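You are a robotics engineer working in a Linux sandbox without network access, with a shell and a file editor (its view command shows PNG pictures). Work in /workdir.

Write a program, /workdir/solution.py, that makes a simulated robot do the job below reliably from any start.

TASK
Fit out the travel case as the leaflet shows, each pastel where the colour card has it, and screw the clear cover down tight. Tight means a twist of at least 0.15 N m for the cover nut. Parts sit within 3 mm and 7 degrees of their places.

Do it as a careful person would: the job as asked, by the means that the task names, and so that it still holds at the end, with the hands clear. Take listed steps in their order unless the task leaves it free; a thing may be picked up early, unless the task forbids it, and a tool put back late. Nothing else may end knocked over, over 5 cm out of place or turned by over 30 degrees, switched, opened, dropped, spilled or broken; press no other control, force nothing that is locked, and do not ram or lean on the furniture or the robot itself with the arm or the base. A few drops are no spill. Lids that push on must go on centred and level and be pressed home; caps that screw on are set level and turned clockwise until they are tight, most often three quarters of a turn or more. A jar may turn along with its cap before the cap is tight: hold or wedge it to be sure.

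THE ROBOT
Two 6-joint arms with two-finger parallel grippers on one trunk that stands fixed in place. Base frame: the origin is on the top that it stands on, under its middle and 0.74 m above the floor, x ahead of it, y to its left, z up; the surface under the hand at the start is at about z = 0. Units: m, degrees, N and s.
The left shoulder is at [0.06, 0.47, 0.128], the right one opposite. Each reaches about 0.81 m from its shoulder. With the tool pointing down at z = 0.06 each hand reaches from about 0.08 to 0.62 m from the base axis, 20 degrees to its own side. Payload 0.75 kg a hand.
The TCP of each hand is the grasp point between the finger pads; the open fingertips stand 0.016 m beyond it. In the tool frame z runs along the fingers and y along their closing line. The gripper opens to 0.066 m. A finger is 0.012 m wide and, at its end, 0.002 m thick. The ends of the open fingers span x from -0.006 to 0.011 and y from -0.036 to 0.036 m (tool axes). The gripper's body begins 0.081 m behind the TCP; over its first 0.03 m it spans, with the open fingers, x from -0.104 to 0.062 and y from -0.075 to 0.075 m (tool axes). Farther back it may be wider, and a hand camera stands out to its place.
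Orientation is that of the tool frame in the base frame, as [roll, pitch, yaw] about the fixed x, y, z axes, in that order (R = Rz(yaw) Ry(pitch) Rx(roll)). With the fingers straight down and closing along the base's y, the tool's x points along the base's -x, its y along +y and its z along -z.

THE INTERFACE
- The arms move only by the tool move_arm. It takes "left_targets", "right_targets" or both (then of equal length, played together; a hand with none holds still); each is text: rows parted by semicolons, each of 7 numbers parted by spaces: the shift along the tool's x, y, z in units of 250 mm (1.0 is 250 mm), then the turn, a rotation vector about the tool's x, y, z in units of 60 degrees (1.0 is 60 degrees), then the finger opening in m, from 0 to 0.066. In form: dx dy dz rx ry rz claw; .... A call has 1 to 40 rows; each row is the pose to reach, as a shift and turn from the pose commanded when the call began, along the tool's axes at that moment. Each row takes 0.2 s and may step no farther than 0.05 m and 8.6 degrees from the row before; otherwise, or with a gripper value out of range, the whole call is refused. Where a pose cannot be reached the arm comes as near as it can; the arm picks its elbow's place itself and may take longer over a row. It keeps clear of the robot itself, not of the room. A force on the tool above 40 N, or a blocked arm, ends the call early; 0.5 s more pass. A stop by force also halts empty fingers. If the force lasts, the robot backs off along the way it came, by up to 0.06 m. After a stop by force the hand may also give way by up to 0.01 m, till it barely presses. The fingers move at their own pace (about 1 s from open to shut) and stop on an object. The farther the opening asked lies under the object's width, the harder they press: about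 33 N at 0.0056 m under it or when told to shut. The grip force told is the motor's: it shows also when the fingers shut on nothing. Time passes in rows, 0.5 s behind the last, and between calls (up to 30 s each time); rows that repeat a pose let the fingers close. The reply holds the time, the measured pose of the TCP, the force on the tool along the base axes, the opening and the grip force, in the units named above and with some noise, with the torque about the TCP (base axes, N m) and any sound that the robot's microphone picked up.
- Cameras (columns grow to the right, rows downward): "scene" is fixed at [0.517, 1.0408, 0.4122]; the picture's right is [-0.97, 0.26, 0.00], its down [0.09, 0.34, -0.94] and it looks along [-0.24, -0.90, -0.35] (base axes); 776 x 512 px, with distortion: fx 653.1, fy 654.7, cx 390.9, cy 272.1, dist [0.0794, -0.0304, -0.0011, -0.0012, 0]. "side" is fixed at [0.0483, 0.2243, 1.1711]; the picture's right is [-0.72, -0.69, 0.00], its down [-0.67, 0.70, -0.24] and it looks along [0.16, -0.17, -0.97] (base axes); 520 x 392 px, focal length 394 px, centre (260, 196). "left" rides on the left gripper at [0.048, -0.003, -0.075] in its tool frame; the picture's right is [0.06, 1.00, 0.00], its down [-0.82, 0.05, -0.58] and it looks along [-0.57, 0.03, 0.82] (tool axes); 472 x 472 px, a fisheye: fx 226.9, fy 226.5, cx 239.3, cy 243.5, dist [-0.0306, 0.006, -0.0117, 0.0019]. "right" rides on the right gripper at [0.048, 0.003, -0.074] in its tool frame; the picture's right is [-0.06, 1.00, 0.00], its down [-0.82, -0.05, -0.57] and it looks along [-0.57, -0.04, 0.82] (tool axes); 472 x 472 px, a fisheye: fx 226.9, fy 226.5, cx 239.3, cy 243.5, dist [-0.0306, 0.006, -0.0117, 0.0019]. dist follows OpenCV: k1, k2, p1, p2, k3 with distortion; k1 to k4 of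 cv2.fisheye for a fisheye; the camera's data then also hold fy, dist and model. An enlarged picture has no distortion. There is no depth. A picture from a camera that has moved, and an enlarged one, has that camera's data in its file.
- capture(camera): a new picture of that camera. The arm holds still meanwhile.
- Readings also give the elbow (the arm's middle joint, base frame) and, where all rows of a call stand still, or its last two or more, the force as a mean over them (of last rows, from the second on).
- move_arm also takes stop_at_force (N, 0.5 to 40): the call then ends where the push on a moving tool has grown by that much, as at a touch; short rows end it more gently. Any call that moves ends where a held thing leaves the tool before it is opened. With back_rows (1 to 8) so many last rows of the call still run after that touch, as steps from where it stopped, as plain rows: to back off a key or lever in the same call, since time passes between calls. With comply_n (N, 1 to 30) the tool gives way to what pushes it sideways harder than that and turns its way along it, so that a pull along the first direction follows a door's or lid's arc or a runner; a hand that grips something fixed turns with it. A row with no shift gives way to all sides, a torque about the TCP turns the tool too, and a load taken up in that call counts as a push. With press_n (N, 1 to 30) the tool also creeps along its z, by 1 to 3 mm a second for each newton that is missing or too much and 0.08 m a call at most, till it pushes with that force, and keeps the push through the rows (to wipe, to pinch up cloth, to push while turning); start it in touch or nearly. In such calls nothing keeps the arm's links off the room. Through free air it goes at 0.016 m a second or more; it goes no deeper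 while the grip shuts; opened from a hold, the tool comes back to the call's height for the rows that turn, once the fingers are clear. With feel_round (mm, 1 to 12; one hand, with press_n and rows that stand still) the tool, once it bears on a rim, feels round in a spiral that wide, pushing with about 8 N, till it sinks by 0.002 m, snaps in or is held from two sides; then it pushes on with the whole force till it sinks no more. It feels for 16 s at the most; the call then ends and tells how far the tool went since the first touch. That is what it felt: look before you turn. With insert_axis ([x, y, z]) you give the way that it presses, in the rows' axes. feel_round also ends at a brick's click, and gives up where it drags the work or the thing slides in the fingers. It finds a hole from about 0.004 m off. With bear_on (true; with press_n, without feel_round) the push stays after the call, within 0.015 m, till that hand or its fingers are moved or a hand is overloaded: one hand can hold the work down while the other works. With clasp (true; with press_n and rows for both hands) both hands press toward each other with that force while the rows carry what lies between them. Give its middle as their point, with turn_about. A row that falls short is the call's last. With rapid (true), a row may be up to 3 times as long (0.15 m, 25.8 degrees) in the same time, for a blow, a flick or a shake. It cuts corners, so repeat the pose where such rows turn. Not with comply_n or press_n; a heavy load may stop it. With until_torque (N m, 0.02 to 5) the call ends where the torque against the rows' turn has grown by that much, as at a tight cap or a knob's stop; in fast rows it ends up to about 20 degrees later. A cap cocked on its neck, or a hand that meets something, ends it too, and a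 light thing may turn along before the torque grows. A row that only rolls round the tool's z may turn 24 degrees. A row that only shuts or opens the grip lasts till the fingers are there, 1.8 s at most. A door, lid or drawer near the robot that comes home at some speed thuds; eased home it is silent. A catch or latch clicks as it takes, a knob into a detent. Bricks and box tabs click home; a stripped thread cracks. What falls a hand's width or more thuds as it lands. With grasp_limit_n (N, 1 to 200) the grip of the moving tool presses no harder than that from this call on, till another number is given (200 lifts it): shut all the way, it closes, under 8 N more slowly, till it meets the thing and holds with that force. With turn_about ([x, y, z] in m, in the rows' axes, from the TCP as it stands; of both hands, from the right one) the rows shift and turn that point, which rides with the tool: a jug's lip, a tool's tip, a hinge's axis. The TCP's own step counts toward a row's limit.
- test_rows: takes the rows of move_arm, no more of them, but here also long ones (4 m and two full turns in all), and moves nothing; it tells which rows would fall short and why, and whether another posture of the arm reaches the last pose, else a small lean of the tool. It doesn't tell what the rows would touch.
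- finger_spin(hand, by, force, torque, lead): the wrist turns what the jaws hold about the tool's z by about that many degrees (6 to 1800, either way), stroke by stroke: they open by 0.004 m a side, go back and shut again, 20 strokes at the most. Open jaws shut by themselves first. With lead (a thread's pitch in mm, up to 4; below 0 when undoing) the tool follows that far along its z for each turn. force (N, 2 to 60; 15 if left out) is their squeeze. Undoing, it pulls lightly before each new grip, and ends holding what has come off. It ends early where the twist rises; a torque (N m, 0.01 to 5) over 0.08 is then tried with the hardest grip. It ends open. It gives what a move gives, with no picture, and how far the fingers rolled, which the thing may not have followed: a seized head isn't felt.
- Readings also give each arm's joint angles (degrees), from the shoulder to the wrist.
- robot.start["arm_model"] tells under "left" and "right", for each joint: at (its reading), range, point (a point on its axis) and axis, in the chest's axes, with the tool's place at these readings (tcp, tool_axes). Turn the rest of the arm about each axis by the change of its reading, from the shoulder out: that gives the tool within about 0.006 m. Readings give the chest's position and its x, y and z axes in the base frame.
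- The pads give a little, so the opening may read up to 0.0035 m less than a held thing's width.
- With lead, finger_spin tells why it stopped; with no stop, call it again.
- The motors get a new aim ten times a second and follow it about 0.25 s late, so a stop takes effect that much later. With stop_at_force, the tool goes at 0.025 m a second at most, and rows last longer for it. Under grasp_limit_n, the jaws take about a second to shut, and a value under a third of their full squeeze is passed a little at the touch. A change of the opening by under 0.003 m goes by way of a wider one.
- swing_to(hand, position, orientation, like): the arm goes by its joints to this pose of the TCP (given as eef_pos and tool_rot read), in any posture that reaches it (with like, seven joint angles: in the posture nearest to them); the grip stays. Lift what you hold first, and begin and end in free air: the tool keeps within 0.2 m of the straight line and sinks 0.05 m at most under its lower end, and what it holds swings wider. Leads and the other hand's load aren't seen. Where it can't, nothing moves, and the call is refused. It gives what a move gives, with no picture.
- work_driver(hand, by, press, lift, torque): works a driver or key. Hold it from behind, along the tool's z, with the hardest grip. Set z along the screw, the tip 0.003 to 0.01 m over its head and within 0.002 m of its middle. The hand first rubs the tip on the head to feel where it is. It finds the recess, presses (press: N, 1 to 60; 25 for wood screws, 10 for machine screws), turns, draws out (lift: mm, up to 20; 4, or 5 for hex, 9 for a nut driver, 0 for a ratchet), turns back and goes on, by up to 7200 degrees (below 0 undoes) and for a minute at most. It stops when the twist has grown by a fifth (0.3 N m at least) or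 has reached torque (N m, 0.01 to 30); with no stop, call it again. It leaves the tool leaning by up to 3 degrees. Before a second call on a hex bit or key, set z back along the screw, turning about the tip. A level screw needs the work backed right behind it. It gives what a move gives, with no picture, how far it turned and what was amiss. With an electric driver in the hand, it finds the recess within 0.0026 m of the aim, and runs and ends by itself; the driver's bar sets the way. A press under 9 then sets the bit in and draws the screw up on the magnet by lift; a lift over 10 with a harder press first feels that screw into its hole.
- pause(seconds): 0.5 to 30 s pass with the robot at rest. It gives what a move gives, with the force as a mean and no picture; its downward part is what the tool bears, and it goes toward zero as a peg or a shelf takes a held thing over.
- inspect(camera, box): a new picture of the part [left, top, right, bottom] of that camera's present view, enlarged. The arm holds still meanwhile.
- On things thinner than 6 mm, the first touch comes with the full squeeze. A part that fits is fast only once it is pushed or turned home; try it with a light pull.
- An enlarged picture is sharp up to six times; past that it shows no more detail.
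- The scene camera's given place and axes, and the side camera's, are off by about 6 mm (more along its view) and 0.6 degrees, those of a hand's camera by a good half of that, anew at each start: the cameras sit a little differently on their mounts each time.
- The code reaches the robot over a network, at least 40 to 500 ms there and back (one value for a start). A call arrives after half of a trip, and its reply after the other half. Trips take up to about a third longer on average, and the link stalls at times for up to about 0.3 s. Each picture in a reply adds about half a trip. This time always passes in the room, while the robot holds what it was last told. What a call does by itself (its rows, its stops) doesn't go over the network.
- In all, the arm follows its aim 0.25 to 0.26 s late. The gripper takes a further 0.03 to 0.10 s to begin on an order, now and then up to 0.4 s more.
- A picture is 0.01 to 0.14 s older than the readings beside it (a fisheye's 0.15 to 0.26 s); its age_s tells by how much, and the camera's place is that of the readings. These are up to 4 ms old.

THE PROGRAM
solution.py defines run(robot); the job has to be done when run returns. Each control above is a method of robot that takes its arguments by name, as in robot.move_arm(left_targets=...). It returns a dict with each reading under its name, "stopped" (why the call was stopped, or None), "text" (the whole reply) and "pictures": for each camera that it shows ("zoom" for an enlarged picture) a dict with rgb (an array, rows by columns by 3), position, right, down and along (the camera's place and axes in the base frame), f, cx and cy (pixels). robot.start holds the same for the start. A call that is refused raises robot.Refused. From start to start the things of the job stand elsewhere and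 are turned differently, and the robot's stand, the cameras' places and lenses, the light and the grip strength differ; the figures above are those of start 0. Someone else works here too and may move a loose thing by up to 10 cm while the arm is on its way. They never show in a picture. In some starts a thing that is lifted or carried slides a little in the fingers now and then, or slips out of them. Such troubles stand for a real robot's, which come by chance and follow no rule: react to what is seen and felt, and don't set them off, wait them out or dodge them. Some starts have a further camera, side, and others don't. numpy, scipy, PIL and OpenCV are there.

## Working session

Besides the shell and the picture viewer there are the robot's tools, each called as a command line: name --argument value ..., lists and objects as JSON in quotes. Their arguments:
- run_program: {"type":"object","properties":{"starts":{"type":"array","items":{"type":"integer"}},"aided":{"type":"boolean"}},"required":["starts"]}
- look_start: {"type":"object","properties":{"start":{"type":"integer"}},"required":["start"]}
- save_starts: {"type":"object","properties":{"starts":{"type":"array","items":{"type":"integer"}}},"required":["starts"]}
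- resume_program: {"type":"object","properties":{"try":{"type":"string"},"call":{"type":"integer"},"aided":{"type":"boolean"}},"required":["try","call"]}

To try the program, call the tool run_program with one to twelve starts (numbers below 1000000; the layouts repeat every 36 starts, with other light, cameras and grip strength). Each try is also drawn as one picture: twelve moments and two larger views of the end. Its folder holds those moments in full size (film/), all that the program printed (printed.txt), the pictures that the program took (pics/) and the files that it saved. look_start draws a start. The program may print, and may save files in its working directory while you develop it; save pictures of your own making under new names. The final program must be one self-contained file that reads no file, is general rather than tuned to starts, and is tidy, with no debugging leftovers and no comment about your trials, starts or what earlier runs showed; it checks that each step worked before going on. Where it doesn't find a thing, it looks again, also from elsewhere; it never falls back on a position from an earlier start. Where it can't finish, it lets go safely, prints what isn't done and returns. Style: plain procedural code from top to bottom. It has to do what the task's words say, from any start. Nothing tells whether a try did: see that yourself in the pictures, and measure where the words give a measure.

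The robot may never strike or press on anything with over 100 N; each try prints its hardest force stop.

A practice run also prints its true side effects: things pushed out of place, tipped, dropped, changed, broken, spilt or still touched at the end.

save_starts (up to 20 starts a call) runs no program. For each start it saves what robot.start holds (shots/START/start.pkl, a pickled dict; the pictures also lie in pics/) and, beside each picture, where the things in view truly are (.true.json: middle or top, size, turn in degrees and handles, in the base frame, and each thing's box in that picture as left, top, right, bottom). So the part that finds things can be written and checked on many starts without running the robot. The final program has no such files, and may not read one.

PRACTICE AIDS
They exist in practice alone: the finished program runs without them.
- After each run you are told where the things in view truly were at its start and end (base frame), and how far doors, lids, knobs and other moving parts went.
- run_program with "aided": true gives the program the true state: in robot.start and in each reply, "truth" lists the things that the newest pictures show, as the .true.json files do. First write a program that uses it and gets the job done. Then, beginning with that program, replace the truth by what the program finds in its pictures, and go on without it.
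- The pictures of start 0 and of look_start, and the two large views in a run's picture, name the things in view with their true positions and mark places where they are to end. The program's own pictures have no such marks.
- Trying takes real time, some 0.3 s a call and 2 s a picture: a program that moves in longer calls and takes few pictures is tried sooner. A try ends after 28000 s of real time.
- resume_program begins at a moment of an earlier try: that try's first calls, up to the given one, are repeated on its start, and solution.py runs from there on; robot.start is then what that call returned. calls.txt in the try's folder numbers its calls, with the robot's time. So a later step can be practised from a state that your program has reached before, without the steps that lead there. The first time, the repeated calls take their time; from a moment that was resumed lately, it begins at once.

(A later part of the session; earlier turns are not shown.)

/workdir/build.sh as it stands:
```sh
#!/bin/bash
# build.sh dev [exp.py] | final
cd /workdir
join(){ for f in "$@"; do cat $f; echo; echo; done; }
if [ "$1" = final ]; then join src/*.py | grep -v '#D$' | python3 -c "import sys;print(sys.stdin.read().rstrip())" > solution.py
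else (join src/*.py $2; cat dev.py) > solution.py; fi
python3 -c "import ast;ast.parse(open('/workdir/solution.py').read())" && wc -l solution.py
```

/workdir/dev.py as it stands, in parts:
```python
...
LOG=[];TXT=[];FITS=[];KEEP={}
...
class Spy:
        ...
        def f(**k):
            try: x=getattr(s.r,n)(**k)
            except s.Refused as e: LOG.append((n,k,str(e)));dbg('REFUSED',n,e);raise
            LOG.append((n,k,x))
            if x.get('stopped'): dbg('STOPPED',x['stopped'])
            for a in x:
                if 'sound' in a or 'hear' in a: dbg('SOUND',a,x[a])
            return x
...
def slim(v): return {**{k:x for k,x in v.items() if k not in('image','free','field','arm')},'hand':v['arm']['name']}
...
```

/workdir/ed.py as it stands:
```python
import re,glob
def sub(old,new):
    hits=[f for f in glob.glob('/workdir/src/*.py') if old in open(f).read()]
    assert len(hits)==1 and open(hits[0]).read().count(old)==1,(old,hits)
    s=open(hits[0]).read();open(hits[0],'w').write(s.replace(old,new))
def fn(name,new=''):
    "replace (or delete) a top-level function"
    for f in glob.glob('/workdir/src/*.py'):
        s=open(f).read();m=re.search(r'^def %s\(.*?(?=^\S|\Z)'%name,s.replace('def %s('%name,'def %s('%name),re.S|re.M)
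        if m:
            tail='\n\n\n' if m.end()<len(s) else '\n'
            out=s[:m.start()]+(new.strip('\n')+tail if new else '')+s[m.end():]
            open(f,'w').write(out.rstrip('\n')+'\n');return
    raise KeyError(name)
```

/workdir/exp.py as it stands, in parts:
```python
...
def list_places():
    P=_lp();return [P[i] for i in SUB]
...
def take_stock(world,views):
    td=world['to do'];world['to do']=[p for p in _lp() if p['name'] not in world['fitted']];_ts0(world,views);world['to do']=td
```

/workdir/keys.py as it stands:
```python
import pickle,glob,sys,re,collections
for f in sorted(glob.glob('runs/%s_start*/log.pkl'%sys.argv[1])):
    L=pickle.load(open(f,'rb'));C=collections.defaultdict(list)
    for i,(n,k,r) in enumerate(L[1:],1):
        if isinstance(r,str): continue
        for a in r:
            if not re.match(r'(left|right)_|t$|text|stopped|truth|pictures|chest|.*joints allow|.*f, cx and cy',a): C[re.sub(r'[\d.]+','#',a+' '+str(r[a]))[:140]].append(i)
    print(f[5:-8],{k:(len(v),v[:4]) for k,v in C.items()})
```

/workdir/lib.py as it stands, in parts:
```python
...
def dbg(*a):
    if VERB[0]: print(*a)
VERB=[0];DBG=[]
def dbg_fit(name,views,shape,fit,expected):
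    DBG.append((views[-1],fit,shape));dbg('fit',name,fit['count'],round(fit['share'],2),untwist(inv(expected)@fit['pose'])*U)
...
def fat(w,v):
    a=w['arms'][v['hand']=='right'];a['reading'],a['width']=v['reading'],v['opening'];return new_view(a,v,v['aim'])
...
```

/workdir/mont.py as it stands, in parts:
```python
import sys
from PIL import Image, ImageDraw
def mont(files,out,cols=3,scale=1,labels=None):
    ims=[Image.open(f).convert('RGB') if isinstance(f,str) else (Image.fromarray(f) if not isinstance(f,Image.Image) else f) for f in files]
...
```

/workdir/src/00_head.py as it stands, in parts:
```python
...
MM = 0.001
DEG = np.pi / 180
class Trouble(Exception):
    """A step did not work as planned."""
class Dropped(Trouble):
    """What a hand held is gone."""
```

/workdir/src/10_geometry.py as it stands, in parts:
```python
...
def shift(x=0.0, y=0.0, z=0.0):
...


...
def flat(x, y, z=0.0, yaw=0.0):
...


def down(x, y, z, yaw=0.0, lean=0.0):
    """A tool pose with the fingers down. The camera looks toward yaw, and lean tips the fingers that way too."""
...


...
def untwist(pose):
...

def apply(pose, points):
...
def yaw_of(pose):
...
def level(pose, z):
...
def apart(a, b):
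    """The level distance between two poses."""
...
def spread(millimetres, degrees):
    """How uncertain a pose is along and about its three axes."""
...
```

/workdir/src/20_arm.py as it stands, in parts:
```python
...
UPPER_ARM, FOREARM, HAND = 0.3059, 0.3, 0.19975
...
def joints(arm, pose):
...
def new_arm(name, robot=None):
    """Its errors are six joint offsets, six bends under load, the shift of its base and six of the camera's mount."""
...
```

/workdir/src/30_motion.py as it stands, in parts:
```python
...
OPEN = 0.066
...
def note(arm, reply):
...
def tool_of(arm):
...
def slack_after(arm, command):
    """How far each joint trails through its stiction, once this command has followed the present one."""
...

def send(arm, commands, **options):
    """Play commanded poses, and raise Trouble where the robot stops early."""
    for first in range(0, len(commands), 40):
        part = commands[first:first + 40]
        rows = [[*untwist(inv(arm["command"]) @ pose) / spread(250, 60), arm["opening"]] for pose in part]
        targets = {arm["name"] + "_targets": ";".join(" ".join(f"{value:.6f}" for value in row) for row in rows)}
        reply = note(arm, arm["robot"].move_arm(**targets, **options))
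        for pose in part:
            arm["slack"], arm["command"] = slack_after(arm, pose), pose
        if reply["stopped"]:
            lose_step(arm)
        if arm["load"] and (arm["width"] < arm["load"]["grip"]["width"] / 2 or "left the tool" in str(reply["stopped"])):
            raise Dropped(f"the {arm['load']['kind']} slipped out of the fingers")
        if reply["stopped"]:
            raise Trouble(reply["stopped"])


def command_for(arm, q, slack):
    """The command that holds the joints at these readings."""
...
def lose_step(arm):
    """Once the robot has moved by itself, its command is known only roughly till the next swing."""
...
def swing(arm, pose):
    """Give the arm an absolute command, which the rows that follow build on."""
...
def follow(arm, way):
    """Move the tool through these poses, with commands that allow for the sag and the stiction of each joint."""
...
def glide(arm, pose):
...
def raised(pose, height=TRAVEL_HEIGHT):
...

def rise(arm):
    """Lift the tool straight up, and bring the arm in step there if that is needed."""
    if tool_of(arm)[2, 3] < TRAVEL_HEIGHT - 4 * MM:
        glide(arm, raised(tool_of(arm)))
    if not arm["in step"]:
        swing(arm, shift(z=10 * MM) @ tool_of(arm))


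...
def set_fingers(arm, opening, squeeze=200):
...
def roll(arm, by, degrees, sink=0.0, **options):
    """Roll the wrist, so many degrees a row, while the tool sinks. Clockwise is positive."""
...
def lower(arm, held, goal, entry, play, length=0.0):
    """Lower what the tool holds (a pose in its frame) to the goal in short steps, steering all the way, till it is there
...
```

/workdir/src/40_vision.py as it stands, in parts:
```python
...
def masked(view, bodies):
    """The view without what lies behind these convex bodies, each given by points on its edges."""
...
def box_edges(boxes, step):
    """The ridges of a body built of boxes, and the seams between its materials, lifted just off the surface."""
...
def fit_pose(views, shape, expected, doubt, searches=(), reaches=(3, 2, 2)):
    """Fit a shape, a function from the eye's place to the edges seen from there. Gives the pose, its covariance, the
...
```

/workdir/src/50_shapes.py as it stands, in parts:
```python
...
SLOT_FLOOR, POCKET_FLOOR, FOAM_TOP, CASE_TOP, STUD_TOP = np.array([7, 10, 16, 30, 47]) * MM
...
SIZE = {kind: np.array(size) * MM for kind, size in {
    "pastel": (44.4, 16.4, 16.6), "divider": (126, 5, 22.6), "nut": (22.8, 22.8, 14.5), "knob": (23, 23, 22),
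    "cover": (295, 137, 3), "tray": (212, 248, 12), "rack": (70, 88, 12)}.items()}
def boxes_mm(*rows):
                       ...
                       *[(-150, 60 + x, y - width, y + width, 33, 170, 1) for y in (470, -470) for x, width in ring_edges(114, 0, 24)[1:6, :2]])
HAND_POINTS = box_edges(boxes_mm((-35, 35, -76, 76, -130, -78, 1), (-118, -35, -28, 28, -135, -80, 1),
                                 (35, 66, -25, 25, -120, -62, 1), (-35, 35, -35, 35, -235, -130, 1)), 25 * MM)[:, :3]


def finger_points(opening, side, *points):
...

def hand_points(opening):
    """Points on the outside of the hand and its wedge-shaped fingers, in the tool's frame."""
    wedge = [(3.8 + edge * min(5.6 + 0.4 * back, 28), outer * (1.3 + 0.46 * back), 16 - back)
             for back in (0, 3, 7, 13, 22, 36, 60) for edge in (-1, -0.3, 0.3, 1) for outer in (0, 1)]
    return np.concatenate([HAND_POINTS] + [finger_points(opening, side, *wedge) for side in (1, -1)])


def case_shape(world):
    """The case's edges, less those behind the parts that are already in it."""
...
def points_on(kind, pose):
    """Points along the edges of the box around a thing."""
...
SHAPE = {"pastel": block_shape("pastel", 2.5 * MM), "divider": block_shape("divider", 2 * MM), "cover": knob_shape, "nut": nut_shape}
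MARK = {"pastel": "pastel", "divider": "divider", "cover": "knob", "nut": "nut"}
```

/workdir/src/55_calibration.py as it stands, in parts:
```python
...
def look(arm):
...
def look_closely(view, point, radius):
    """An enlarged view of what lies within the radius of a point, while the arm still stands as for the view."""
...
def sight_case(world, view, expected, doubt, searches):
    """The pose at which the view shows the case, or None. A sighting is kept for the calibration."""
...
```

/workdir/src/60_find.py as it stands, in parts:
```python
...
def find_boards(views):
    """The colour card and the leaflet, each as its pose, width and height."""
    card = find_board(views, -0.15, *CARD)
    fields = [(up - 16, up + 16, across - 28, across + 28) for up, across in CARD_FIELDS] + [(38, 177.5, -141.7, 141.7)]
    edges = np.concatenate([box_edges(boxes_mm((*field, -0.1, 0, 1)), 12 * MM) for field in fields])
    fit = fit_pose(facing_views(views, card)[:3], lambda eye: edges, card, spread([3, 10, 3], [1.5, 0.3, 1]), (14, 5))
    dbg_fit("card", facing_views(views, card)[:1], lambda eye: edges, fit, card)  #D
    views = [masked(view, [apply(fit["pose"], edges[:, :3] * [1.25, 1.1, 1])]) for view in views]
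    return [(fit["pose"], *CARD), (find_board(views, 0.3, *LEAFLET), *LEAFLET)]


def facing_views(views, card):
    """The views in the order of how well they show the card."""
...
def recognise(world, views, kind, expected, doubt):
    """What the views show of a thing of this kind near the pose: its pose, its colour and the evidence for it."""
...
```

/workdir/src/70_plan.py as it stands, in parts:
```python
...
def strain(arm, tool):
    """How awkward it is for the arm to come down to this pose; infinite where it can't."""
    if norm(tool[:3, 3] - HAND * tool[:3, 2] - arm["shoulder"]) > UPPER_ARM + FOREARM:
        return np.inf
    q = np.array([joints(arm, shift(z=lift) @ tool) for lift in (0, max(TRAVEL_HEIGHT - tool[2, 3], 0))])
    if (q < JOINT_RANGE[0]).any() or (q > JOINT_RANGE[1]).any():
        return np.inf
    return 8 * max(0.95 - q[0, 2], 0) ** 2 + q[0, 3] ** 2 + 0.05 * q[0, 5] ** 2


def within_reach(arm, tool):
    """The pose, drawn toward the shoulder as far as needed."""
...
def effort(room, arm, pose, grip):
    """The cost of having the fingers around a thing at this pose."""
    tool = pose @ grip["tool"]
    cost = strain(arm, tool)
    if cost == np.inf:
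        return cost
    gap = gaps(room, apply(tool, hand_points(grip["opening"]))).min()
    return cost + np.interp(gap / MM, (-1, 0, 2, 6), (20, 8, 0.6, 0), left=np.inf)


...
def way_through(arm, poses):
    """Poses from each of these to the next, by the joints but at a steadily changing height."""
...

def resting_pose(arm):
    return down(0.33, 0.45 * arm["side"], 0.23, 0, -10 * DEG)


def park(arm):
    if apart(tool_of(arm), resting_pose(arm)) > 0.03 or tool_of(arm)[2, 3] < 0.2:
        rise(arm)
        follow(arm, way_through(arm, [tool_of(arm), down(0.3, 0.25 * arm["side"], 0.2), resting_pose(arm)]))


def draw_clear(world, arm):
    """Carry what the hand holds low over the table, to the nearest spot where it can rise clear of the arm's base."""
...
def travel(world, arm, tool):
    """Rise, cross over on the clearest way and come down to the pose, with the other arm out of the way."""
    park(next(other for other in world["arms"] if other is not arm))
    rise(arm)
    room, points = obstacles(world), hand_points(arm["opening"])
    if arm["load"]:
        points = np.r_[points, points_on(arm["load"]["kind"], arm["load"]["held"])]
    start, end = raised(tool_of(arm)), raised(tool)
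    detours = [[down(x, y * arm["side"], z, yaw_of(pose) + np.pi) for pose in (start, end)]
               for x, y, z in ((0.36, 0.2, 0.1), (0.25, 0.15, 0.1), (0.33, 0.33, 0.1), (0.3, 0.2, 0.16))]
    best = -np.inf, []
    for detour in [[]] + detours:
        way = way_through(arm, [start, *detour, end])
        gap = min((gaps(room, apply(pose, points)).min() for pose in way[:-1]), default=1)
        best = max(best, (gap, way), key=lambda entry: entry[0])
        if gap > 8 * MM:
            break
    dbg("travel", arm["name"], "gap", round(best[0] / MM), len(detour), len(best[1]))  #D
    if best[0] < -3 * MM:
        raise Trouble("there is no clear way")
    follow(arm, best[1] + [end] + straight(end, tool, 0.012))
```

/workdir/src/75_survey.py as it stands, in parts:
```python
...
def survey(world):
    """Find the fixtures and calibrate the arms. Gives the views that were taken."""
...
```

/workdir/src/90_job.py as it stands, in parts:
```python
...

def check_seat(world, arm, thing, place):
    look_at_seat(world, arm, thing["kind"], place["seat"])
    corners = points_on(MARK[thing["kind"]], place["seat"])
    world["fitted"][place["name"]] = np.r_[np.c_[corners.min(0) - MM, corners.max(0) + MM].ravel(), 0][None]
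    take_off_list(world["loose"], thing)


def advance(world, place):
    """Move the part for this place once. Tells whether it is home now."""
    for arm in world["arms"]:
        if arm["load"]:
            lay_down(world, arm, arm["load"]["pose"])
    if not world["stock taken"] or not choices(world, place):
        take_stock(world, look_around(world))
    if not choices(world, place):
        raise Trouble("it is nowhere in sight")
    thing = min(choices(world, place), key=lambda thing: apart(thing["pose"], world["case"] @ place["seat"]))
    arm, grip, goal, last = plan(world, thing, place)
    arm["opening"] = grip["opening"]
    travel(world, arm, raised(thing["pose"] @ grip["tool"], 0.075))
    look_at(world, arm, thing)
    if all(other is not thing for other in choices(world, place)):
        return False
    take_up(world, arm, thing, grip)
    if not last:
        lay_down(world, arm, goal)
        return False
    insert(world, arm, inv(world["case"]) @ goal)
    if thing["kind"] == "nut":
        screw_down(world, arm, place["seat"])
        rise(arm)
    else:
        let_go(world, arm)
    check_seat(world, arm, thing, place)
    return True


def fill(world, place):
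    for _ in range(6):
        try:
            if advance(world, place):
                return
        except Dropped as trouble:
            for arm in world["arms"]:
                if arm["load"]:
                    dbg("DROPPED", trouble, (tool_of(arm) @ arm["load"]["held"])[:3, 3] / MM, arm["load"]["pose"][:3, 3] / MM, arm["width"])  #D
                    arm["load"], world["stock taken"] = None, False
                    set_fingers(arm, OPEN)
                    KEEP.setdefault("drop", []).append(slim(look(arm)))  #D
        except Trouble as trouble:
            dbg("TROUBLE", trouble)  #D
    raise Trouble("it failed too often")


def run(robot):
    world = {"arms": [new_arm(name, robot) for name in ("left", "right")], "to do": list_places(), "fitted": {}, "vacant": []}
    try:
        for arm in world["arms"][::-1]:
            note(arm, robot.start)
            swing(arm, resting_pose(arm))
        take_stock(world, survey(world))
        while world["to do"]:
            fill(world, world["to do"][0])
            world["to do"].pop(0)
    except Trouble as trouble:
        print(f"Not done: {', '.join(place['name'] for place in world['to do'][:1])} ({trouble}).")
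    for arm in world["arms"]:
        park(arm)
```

```bash
cd /workdir && cp -r src old/src_ctx4 && cat > e1.py <<'E'
from ed import *
# rows that fall short
fn('send','''
def send(arm, commands, **options):
    """Play commanded poses, and raise Trouble where the robot stops early or falls short."""
    for first in range(0, len(commands), 40):
        part = commands[first:first + 40]
        rows = [[*untwist(inv(arm["command"]) @ pose) / spread(250, 60), arm["opening"]] for pose in part]
        targets = {arm["name"] + "_targets": ";".join(" ".join(f"{value:.6f}" for value in row) for row in rows)}
        reply = note(arm, arm["robot"].move_arm(**targets, **options))
        for pose in part:
            arm["slack"], arm["command"] = slack_after(arm, pose), pose
        failure = reply["stopped"] or "the arm can't reach there" * ("out of reach" in reply["text"])
        if failure:
            lose_step(arm)
        if arm["load"] and (arm["width"] < arm["load"]["grip"]["width"] / 2 or "left the tool" in failure):
            raise Dropped(f"the {arm['load']['kind']} slipped out of the fingers")
        if failure:
            raise Trouble(failure)
''')
sub('''    """How awkward it is for the arm to come down to this pose; infinite where it can't."""
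    if norm(tool[:3, 3] - HAND * tool[:3, 2] - arm["shoulder"]) > UPPER_ARM + FOREARM:
''','''    """How awkward it is for the arm to come down to this pose; infinite where it can't, or would lie across the trunk."""
    wrist = tool[:3, 3] - HAND * tool[:3, 2]
    if norm(wrist - arm["shoulder"]) > UPPER_ARM + FOREARM or wrist[0] < 0.085 and wrist[1] * arm["side"] < 0:
''')
# hand pieces
sub('''HAND_POINTS = box_edges(boxes_mm((-35, 35, -76, 76, -130, -78, 1), (-118, -35, -28, 28, -135, -80, 1),
                                 (35, 66, -25, 25, -120, -62, 1), (-35, 35, -35, 35, -235, -130, 1)), 25 * MM)[:, :3]
''','''HAND_BODIES = [box_edges(boxes_mm(box), 25 * MM)[:, :3] for box in (
    (-35, 35, -76, 76, -130, -78, 1), (-118, -35, -28, 28, -135, -80, 1), (35, 66, -25, 25, -120, -62, 1), (-35, 35, -35, 35, -235, -130, 1))]
''')
sub('''def hand_points(opening):
    """Points on the outside of the hand and its wedge-shaped fingers, in the tool's frame."""''','''def hand_bodies(opening):
    """Convex pieces of the hand and its wedge-shaped fingers, as points on their outside in the tool's frame."""''')
sub('''np.concatenate([HAND_POINTS] + [finger_points(opening, side, *wedge) for side in (1, -1)])''','''HAND_BODIES + [finger_points(opening, side, *wedge) for side in (1, -1)]''')
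sub('hand_points(grip["opening"])','np.concatenate(hand_bodies(grip["opening"]))')
sub('hand_points(arm["opening"])','np.concatenate(hand_bodies(arm["opening"]))')
# card
sub('''    fit = fit_pose(facing_views(views, card)[:3], lambda eye: edges, card, spread([3, 10, 3], [1.5, 0.3, 1]), (14, 5))
''','''    fits = [fit_pose(facing_views(views, card)[:4], lambda eye: edges, card @ shift(y=y), spread([3, 10, 3], [1.5, 0.3, 1]), (14, 5))
            for y in np.arange(-115, 116, 23) * MM]
    fit = max(fits, key=lambda fit: fit["share"])
    dbg("card shares", np.array([fit["share"] for fit in fits]))  #D
''')
sub('''down(0.3, 0.25 * arm["side"], 0.2), resting_pose(arm)]))''','''down(0.3, aside * arm["side"], 0.2), resting_pose(arm)]))''')
sub('''        rise(arm)
        follow(arm, way_through(arm, [tool_of(arm), down(0.3,''','''        rise(arm)
        aside = max(0.25, tool_of(arm)[1, 3] * arm["side"])
        follow(arm, way_through(arm, [tool_of(arm), down(0.3,''')
sub('''def resting_pose(arm):''','''def other_arm(world, arm):
    return next(other for other in world["arms"] if other is not arm)


def resting_pose(arm):''')
sub('''    park(next(other for other in world["arms"] if other is not arm))''','''    park(other_arm(world, arm))''')
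E
python3 e1.py
cat > src/80_handle.py <<'E'
# ---------------------------------------------------------------- measuring a part from close by

def look_at(world, arm, thing):
    """Find the thing's pose anew from above it."""
    view = look(arm)
    seen = recognise(world, [view], thing["kind"], thing["pose"], spread([4, 4, 0.7], [0.3, 0.3, 3 if thing["kind"] == "divider" else 8]))
    if seen["evidence"] < 0.68:
        world["vacant"].append(thing["pose"])
        raise Trouble(f"the {thing['kind']} is not where it was")
    if thing["kind"] == "cover":
        seen["pose"] = flat(*seen["pose"][:3, 3], yaw_of(thing["pose"]))
    thing.update(seen)


def zoom_in(view, kind, pose):
    size = SIZE[MARK[kind]]
    return look_closely(view, apply(pose, size * [0, 0, 0.7]), 0.5 * size[0] + 10 * MM)


def look_from_two_sides(world, arm, kind, pose):
    """The case's pose as the hand sees it, and enlarged views of a part at the case: the hand's own from above, and
    the other hand's from the side, which tells heights. The case's edges tie that view to the first."""
    view, other, part = look(arm), other_arm(world, arm), points_on(MARK[kind], pose)
    case = sight_case(world, masked(view, [part]), world["case"], spread(2, 0.5), (4,))
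    case = world["case"] if case is None else case
    above = zoom_in(view, kind, pose)
    post = within_reach(other, down(pose[0, 3], pose[1, 3] + 0.28 * other["side"], 0.15, -90 * DEG * other["side"], 15 * DEG))
    if apart(tool_of(other), post) > 0.02 or tool_of(other)[2, 3] > 0.18:
        other["opening"] = OPEN
        follow(other, way_through(other, [tool_of(other), post]))
    side = look_closely(look(other), np.r_[(case[0, 3] + pose[0, 3]) / 2, pose[1, 3], CASE_TOP], 0.085)
    side = masked(side, [apply(view["tool"], body) for body in hand_bodies(arm["width"])])
    fit = fit_pose([masked(side, [part])], case_shape(world), case, spread(2, 0.3), (14, 4))
    dbg_fit("sidecase", [masked(side, [part])], case_shape(world), fit, case)  #D
    return case, [above] + [{**side, "camera": case @ inv(fit["pose"]) @ side["camera"]}] * int(fit["share"] > 0.4)


def fit_part(views, kind, expected, narrow, wide):
    """The fit of a part within the narrow doubt, unless one within the wide doubt is clearly better."""
    fits = [fit_pose(views, SHAPE[kind], expected, narrow, (16, 5)), fit_pose(views, SHAPE[kind], expected, wide, (48, 14, 5))]
    fit = fits[int(fits[1]["share"] > fits[0]["share"] + 0.04)]
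    for view in views: dbg_fit("part " + kind + str([round(float(f["share"]), 2) for f in fits]), [view], SHAPE[kind], fit, expected)  #D
    return fit


def fit_load(arm, views):
    """Find how the thing lies in the fingers, between which it can slide and swivel."""
    thing = arm["load"]
    closing = abs(thing["held"][1, :3])
    fit = fit_part(views, thing["kind"], tool_of(arm) @ thing["held"], spread(1.5 - closing, 0.7 + 1.5 * closing), spread(3.5 - 3 * closing, 2 + 5 * closing))
    if fit["share"] > 0.4:
        thing["held"] = inv(tool_of(arm)) @ fit["pose"]


def look_at_seat(world, arm, thing, seat):
    """Find the pose of a thing that was set on its seat. Gives its shift and its turn from there."""
    case, views = look_from_two_sides(world, arm, thing["kind"], world["case"] @ seat)
    fit = fit_part(views, thing["kind"], case @ seat, spread(1, 1.5), spread(3, 6))
    if fit["share"] < 0.35:
        raise Trouble(f"the {thing['kind']} is not at its place")
    thing["pose"] = fit["pose"]
    dbg("SEAT", thing["kind"], round(fit["share"], 2), untwist(inv(case @ seat) @ fit["pose"]) * U)  #D
    return np.split(untwist(inv(case @ seat) @ fit["pose"]), 2)


# ---------------------------------------------------------------- taking up and setting down

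SQUEEZE = {"divider": 200, "pastel": 14, "cover": 200, "nut": 20}
ENTRY = {"divider": 23 * MM, "pastel": 6 * MM, "cover": 17 * MM, "nut": 14 * MM}
PLAY = {"divider": 0.6 * MM, "pastel": 1.2 * MM, "cover": 1.2 * MM, "nut": 0.8 * MM}
HOVER = {"divider": 36 * MM, "pastel": 25 * MM, "cover": 31 * MM, "nut": 28 * MM}


def take_off_list(things, thing):
    things[:] = [other for other in things if other is not thing]


def reach_around(arm, thing, grip):
    glide(arm, shift(z=22 * MM) @ thing["pose"] @ grip["tool"])
    if lower(arm, inv(grip["tool"]), thing["pose"], 10 * MM, 4 * MM) > 3 * MM:
        raise Trouble(f"the fingers don't get around the {thing['kind']}")


def take_up(world, arm, thing, grip):
    kind, held = thing["kind"], inv(grip["tool"])
    reach_around(arm, thing, grip)
    set_fingers(arm, 0, SQUEEZE[kind])
    dbg("width", arm["width"])  #D
    if not -4 * MM < arm["width"] - grip["width"] < 2 * MM or arm["width"] < 2 * MM:
        set_fingers(arm, min(max(grip["opening"], arm["width"] + 6 * MM), OPEN))
        raise Trouble(f"the fingers missed the {kind}")
    take_off_list(world["loose"], thing)
    arm["load"] = thing
    held[[0, 2], 3] = (inv(tool_of(arm)) @ thing["pose"])[[0, 2], 3]
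    thing.update(held=held, grip=grip)
    if kind == "cover" and thing["pose"][2, 3] < 20 * MM:
        draw_clear(world, arm)


def let_go(world, arm):
    thing, arm["load"] = arm["load"], None
    thing["pose"] = tool_of(arm) @ thing["held"]
    world["loose"].append(thing)
    set_fingers(arm, thing["grip"]["opening"])
    rise(arm)


def lay_down(world, arm, spot):
    """Lay what the hand holds on the table."""
    thing = arm["load"]
    travel(world, arm, shift(z=18 * MM) @ spot @ inv(thing["held"]))
    if thing["kind"] != "divider":
        fit_load(arm, [zoom_in(look(arm), thing["kind"], tool_of(arm) @ thing["held"])])
    lower(arm, thing["held"], spot, 2 * MM, 3 * MM)
    let_go(world, arm)
    thing["pose"] = level(thing["pose"], spot[2, 3])


def insert(world, arm, seat):
    """Line up what the hand holds with its seat, a pose in the case's frame, and lower it home."""
    thing = arm["load"]
    kind, goal = thing["kind"], world["case"] @ seat
    for _ in range(8):
        travel(world, arm, shift(z=HOVER[kind]) @ goal @ inv(thing["held"]))
        case, views = look_from_two_sides(world, arm, kind, tool_of(arm) @ thing["held"])
        fit_load(arm, views)
        goal = case @ seat
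        off = untwist(inv(goal) @ tool_of(arm) @ thing["held"])
        dbg("line up", off * U)  #D
        if norm(off[3:5]) > 3.5 * DEG:
            continue
        left = lower(arm, thing["held"], goal, ENTRY[kind], PLAY[kind], SIZE[kind][0])
        dbg("LEFT", kind, round(left / MM, 1))  #D
        if (2 * MM < left < 9.5 * MM) if kind == "nut" else left < 2.5 * MM:
            return
    raise Trouble(f"the {kind} does not go home")


# ---------------------------------------------------------------- screwing

PITCH, STROKE_END, TIGHT = 1 * MM, 155 * DEG, 0.15
AROUND_NUT = SIZE["nut"][0] + 14 * MM


def run_down(arm, lowest):
    """Turn the nut between the fingers by one stroke and go back for the next. Tells whether it has become snug."""
    set_fingers(arm, 0, SQUEEZE["nut"])
    stroke, snug = STROKE_END - joints(arm, arm["reading"])[5], False
    height = max(tool_of(arm)[2, 3] - PITCH, lowest)
    try:
        roll(arm, stroke, 8.4, PITCH * stroke / (2 * np.pi), until_torque=0.1)
    except Trouble:
        snug = True
    centre = np.r_[tool_of(arm)[:2, 3], height]
    dbg("stroke", tool_of(arm)[:3, 3] / MM, round(lowest / MM), arm["width"], arm["twist"], arm["push"])  #D
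    set_fingers(arm, AROUND_NUT)
    roll(arm, -STROKE_END - joints(arm, arm["reading"])[5], 22)
    send(arm, [shift(*0.6 * (centre - tool_of(arm)[:3, 3])) @ arm["command"]] * 3)
    return snug


def tighten(arm):
    """Turn a snug nut on in small steps with the full grip, to twice the twist that is asked, as the readings are
    rough. Tells whether it bore enough, beyond the wrist's own friction, in several readings."""
    idle, twists = [], [0, 0, 0]
    for _ in range(3):
        roll(arm, 4 * DEG, 5)
        idle.append(arm["twist"])
    set_fingers(arm, 0)
    while len(twists) < 19 and sorted(twists)[-2] < 2 * TIGHT:
        roll(arm, 4 * DEG, 5)
        twists.append(arm["twist"] - np.mean(idle))
    dbg("TWISTS", LOG[-1][2][arm["name"] + "_grasp_force"], idle, np.array(twists[3:]))  #D
    set_fingers(arm, AROUND_NUT)
    return sorted(twists)[-3] > 1.3 * TIGHT


def screw_down(world, arm, seat):
    """Screw the nut that the hand has set on its stud down, till it lies on the cover and is tight."""
    nut, arm["load"] = arm["load"], None
    lowest = (world["case"] @ seat @ nut["grip"]["tool"])[2, 3]
    for strokes in (8, 2, 2, 2):
        try:
            tight = any((run_down(arm, lowest) or stroke > strokes) and tighten(arm) for stroke in range(strokes + 3))
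        except Trouble:
            tight = False
            set_fingers(arm, AROUND_NUT)
        travel(world, arm, raised(world["case"] @ seat @ nut["grip"]["tool"]))
        off, _ = look_at_seat(world, arm, nut, seat)
        if norm(off[:2]) > 3 * MM:
            raise Trouble("the nut is not on its stud")
        if tight and off[2] < 1.5 * MM:
            return
        nut["pose"] = flat(*nut["pose"][:3, 3], yaw_of(world["case"] @ seat))
        reach_around(arm, nut, nut["grip"])
    raise Stuck("the nut does not get tight")
E
cat > e1.py <<'E'
from ed import *
sub('''    """What a hand held is gone."""
''','''    """What a hand held is gone."""


class Stuck(Exception):
    """Trying again would not help."""
''')
fn('check_seat','''
def check_seat(world, arm, thing, seat):
    """Tells whether the thing sits at its place. If it doesn't, it stays among the loose things."""
    off, tilt = look_at_seat(world, arm, thing, seat)
    return norm(off) < 2.6 * MM and norm(tilt) < 5.5 * DEG
''')
sub('''    insert(world, arm, inv(world["case"]) @ goal)
    if thing["kind"] == "nut":
        screw_down(world, arm, place["seat"])
        rise(arm)
    else:
        let_go(world, arm)
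    check_seat(world, arm, thing, place)
    return True
''','''    seat = inv(world["case"]) @ goal
    insert(world, arm, seat)
    if thing["kind"] == "nut":
        screw_down(world, arm, seat)
    else:
        let_go(world, arm)
        if not check_seat(world, arm, thing, seat):
            dbg("TROUBLE not seated")  #D
            return False
    corners = points_on(MARK[thing["kind"]], place["seat"])
    world["fitted"][place["name"]] = np.r_[np.c_[corners.min(0) - MM, corners.max(0) + MM].ravel(), 0][None]
    take_off_list(world["loose"], thing)
    return True
''')
fn('fill','''
def fill(world, place):
    """Fill a place. After any trouble the table is looked over again."""
    reason = "it does not sit right"
    for _ in range(8):
        try:
            if advance(world, place):
                return
        except (Trouble, world["refused"]) as trouble:
            dbg("TROUBLE", trouble)  #D
            reason, world["stock taken"] = trouble, False
            for arm in world["arms"]:
                if arm["load"] and isinstance(trouble, Dropped):
                    dbg("DROPPED", (tool_of(arm) @ arm["load"]["held"])[:3, 3] / MM, arm["load"]["pose"][:3, 3] / MM, arm["width"])  #D
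                    arm["load"] = None
                    KEEP.setdefault("drop", []).append(slim(look(arm)))  #D
    raise Stuck(reason)
''')
fn('run','''
def run(robot):
    world = {"arms": [new_arm(name, robot) for name in ("left", "right")], "to do": list_places(), "fitted": {}, "vacant": [],
             "refused": robot.Refused}
    for arm in world["arms"]:
        note(arm, robot.start)
        lose_step(arm)
    try:
        for arm in world["arms"][::-1]:
            swing(arm, resting_pose(arm))
        take_stock(world, survey(world))
        while world["to do"]:
            fill(world, world["to do"][0])
            world["to do"].pop(0)
    except (Trouble, Stuck, robot.Refused) as trouble:
        print(f"Stopped: {trouble}. Not done: {', '.join(place['name'] for place in world['to do'])}.")
    for arm in world["arms"]:
        try:
            if arm["load"]:
                lay_down(world, arm, arm["load"]["pose"])
            park(arm)
        except (Trouble, robot.Refused) as trouble:
            print(f"The {arm['name']} hand could not get clear: {trouble}.")
''')
E
python3 e1.py; cat exp.py; ./build.sh dev; cat > t14.py <<'E'
from lib import *
VERB[0]=1
for s in (2,11,14,26):
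    _,K=pickle.load(open('runs/023_start%d/fits.pkl'%s,'rb'));w,V=K['stock'][0];V=[fat(w,v) for v in V];t=time.time()
    B=find_boards(V);print(s,[b[0][:2,3] for b in B],[b[0][:2,3] for b in w['boards']],time.time()-t)
E
python3 t14.py | grep -v "^board\|^fit"
```

```text
_lp=list_places
SUB=(15,16,17)
def list_places():
    P=_lp();return [P[i] for i in SUB]
_ts0=take_stock
def take_stock(world,views):
    td=world['to do'];world['to do']=[p for p in _lp() if p['name'] not in world['fitted']];_ts0(world,views);world['to do']=td
1467 solution.py
card shares [0.73 0.81 0.81 0.74 0.68 0.68 0.66 0.58 0.58 0.55 0.45]
2 [array([ 0.56, -0.25]), array([0.56, 0.19])] [array([ 0.56, -0.18]), array([0.56, 0.19])] 5.034576892852783
card shares [0.58 0.69 0.68 0.69 0.83 0.83 0.83 0.72 0.72 0.71 0.61]
11 [array([ 0.57, -0.08]), array([0.5 , 0.31])] [array([ 0.57, -0.08]), array([0.5 , 0.31])] 5.25150728225708
card shares [0.71 0.79 0.78 0.79 0.91 0.91 0.91 0.8  0.8  0.81 0.64]
14 [array([ 0.58, -0.15]), array([0.53, 0.31])] [array([ 0.58, -0.15]), array([0.53, 0.31])] 4.693504095077515
card shares [0.61 0.72 0.7  0.7  0.87 0.87 0.87 0.77 0.78 0.77 0.65]
26 [array([ 0.58, -0.07]), array([0.53, 0.31])] [array([ 0.58, -0.07]), array([0.53, 0.31])] 4.984976053237915
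```

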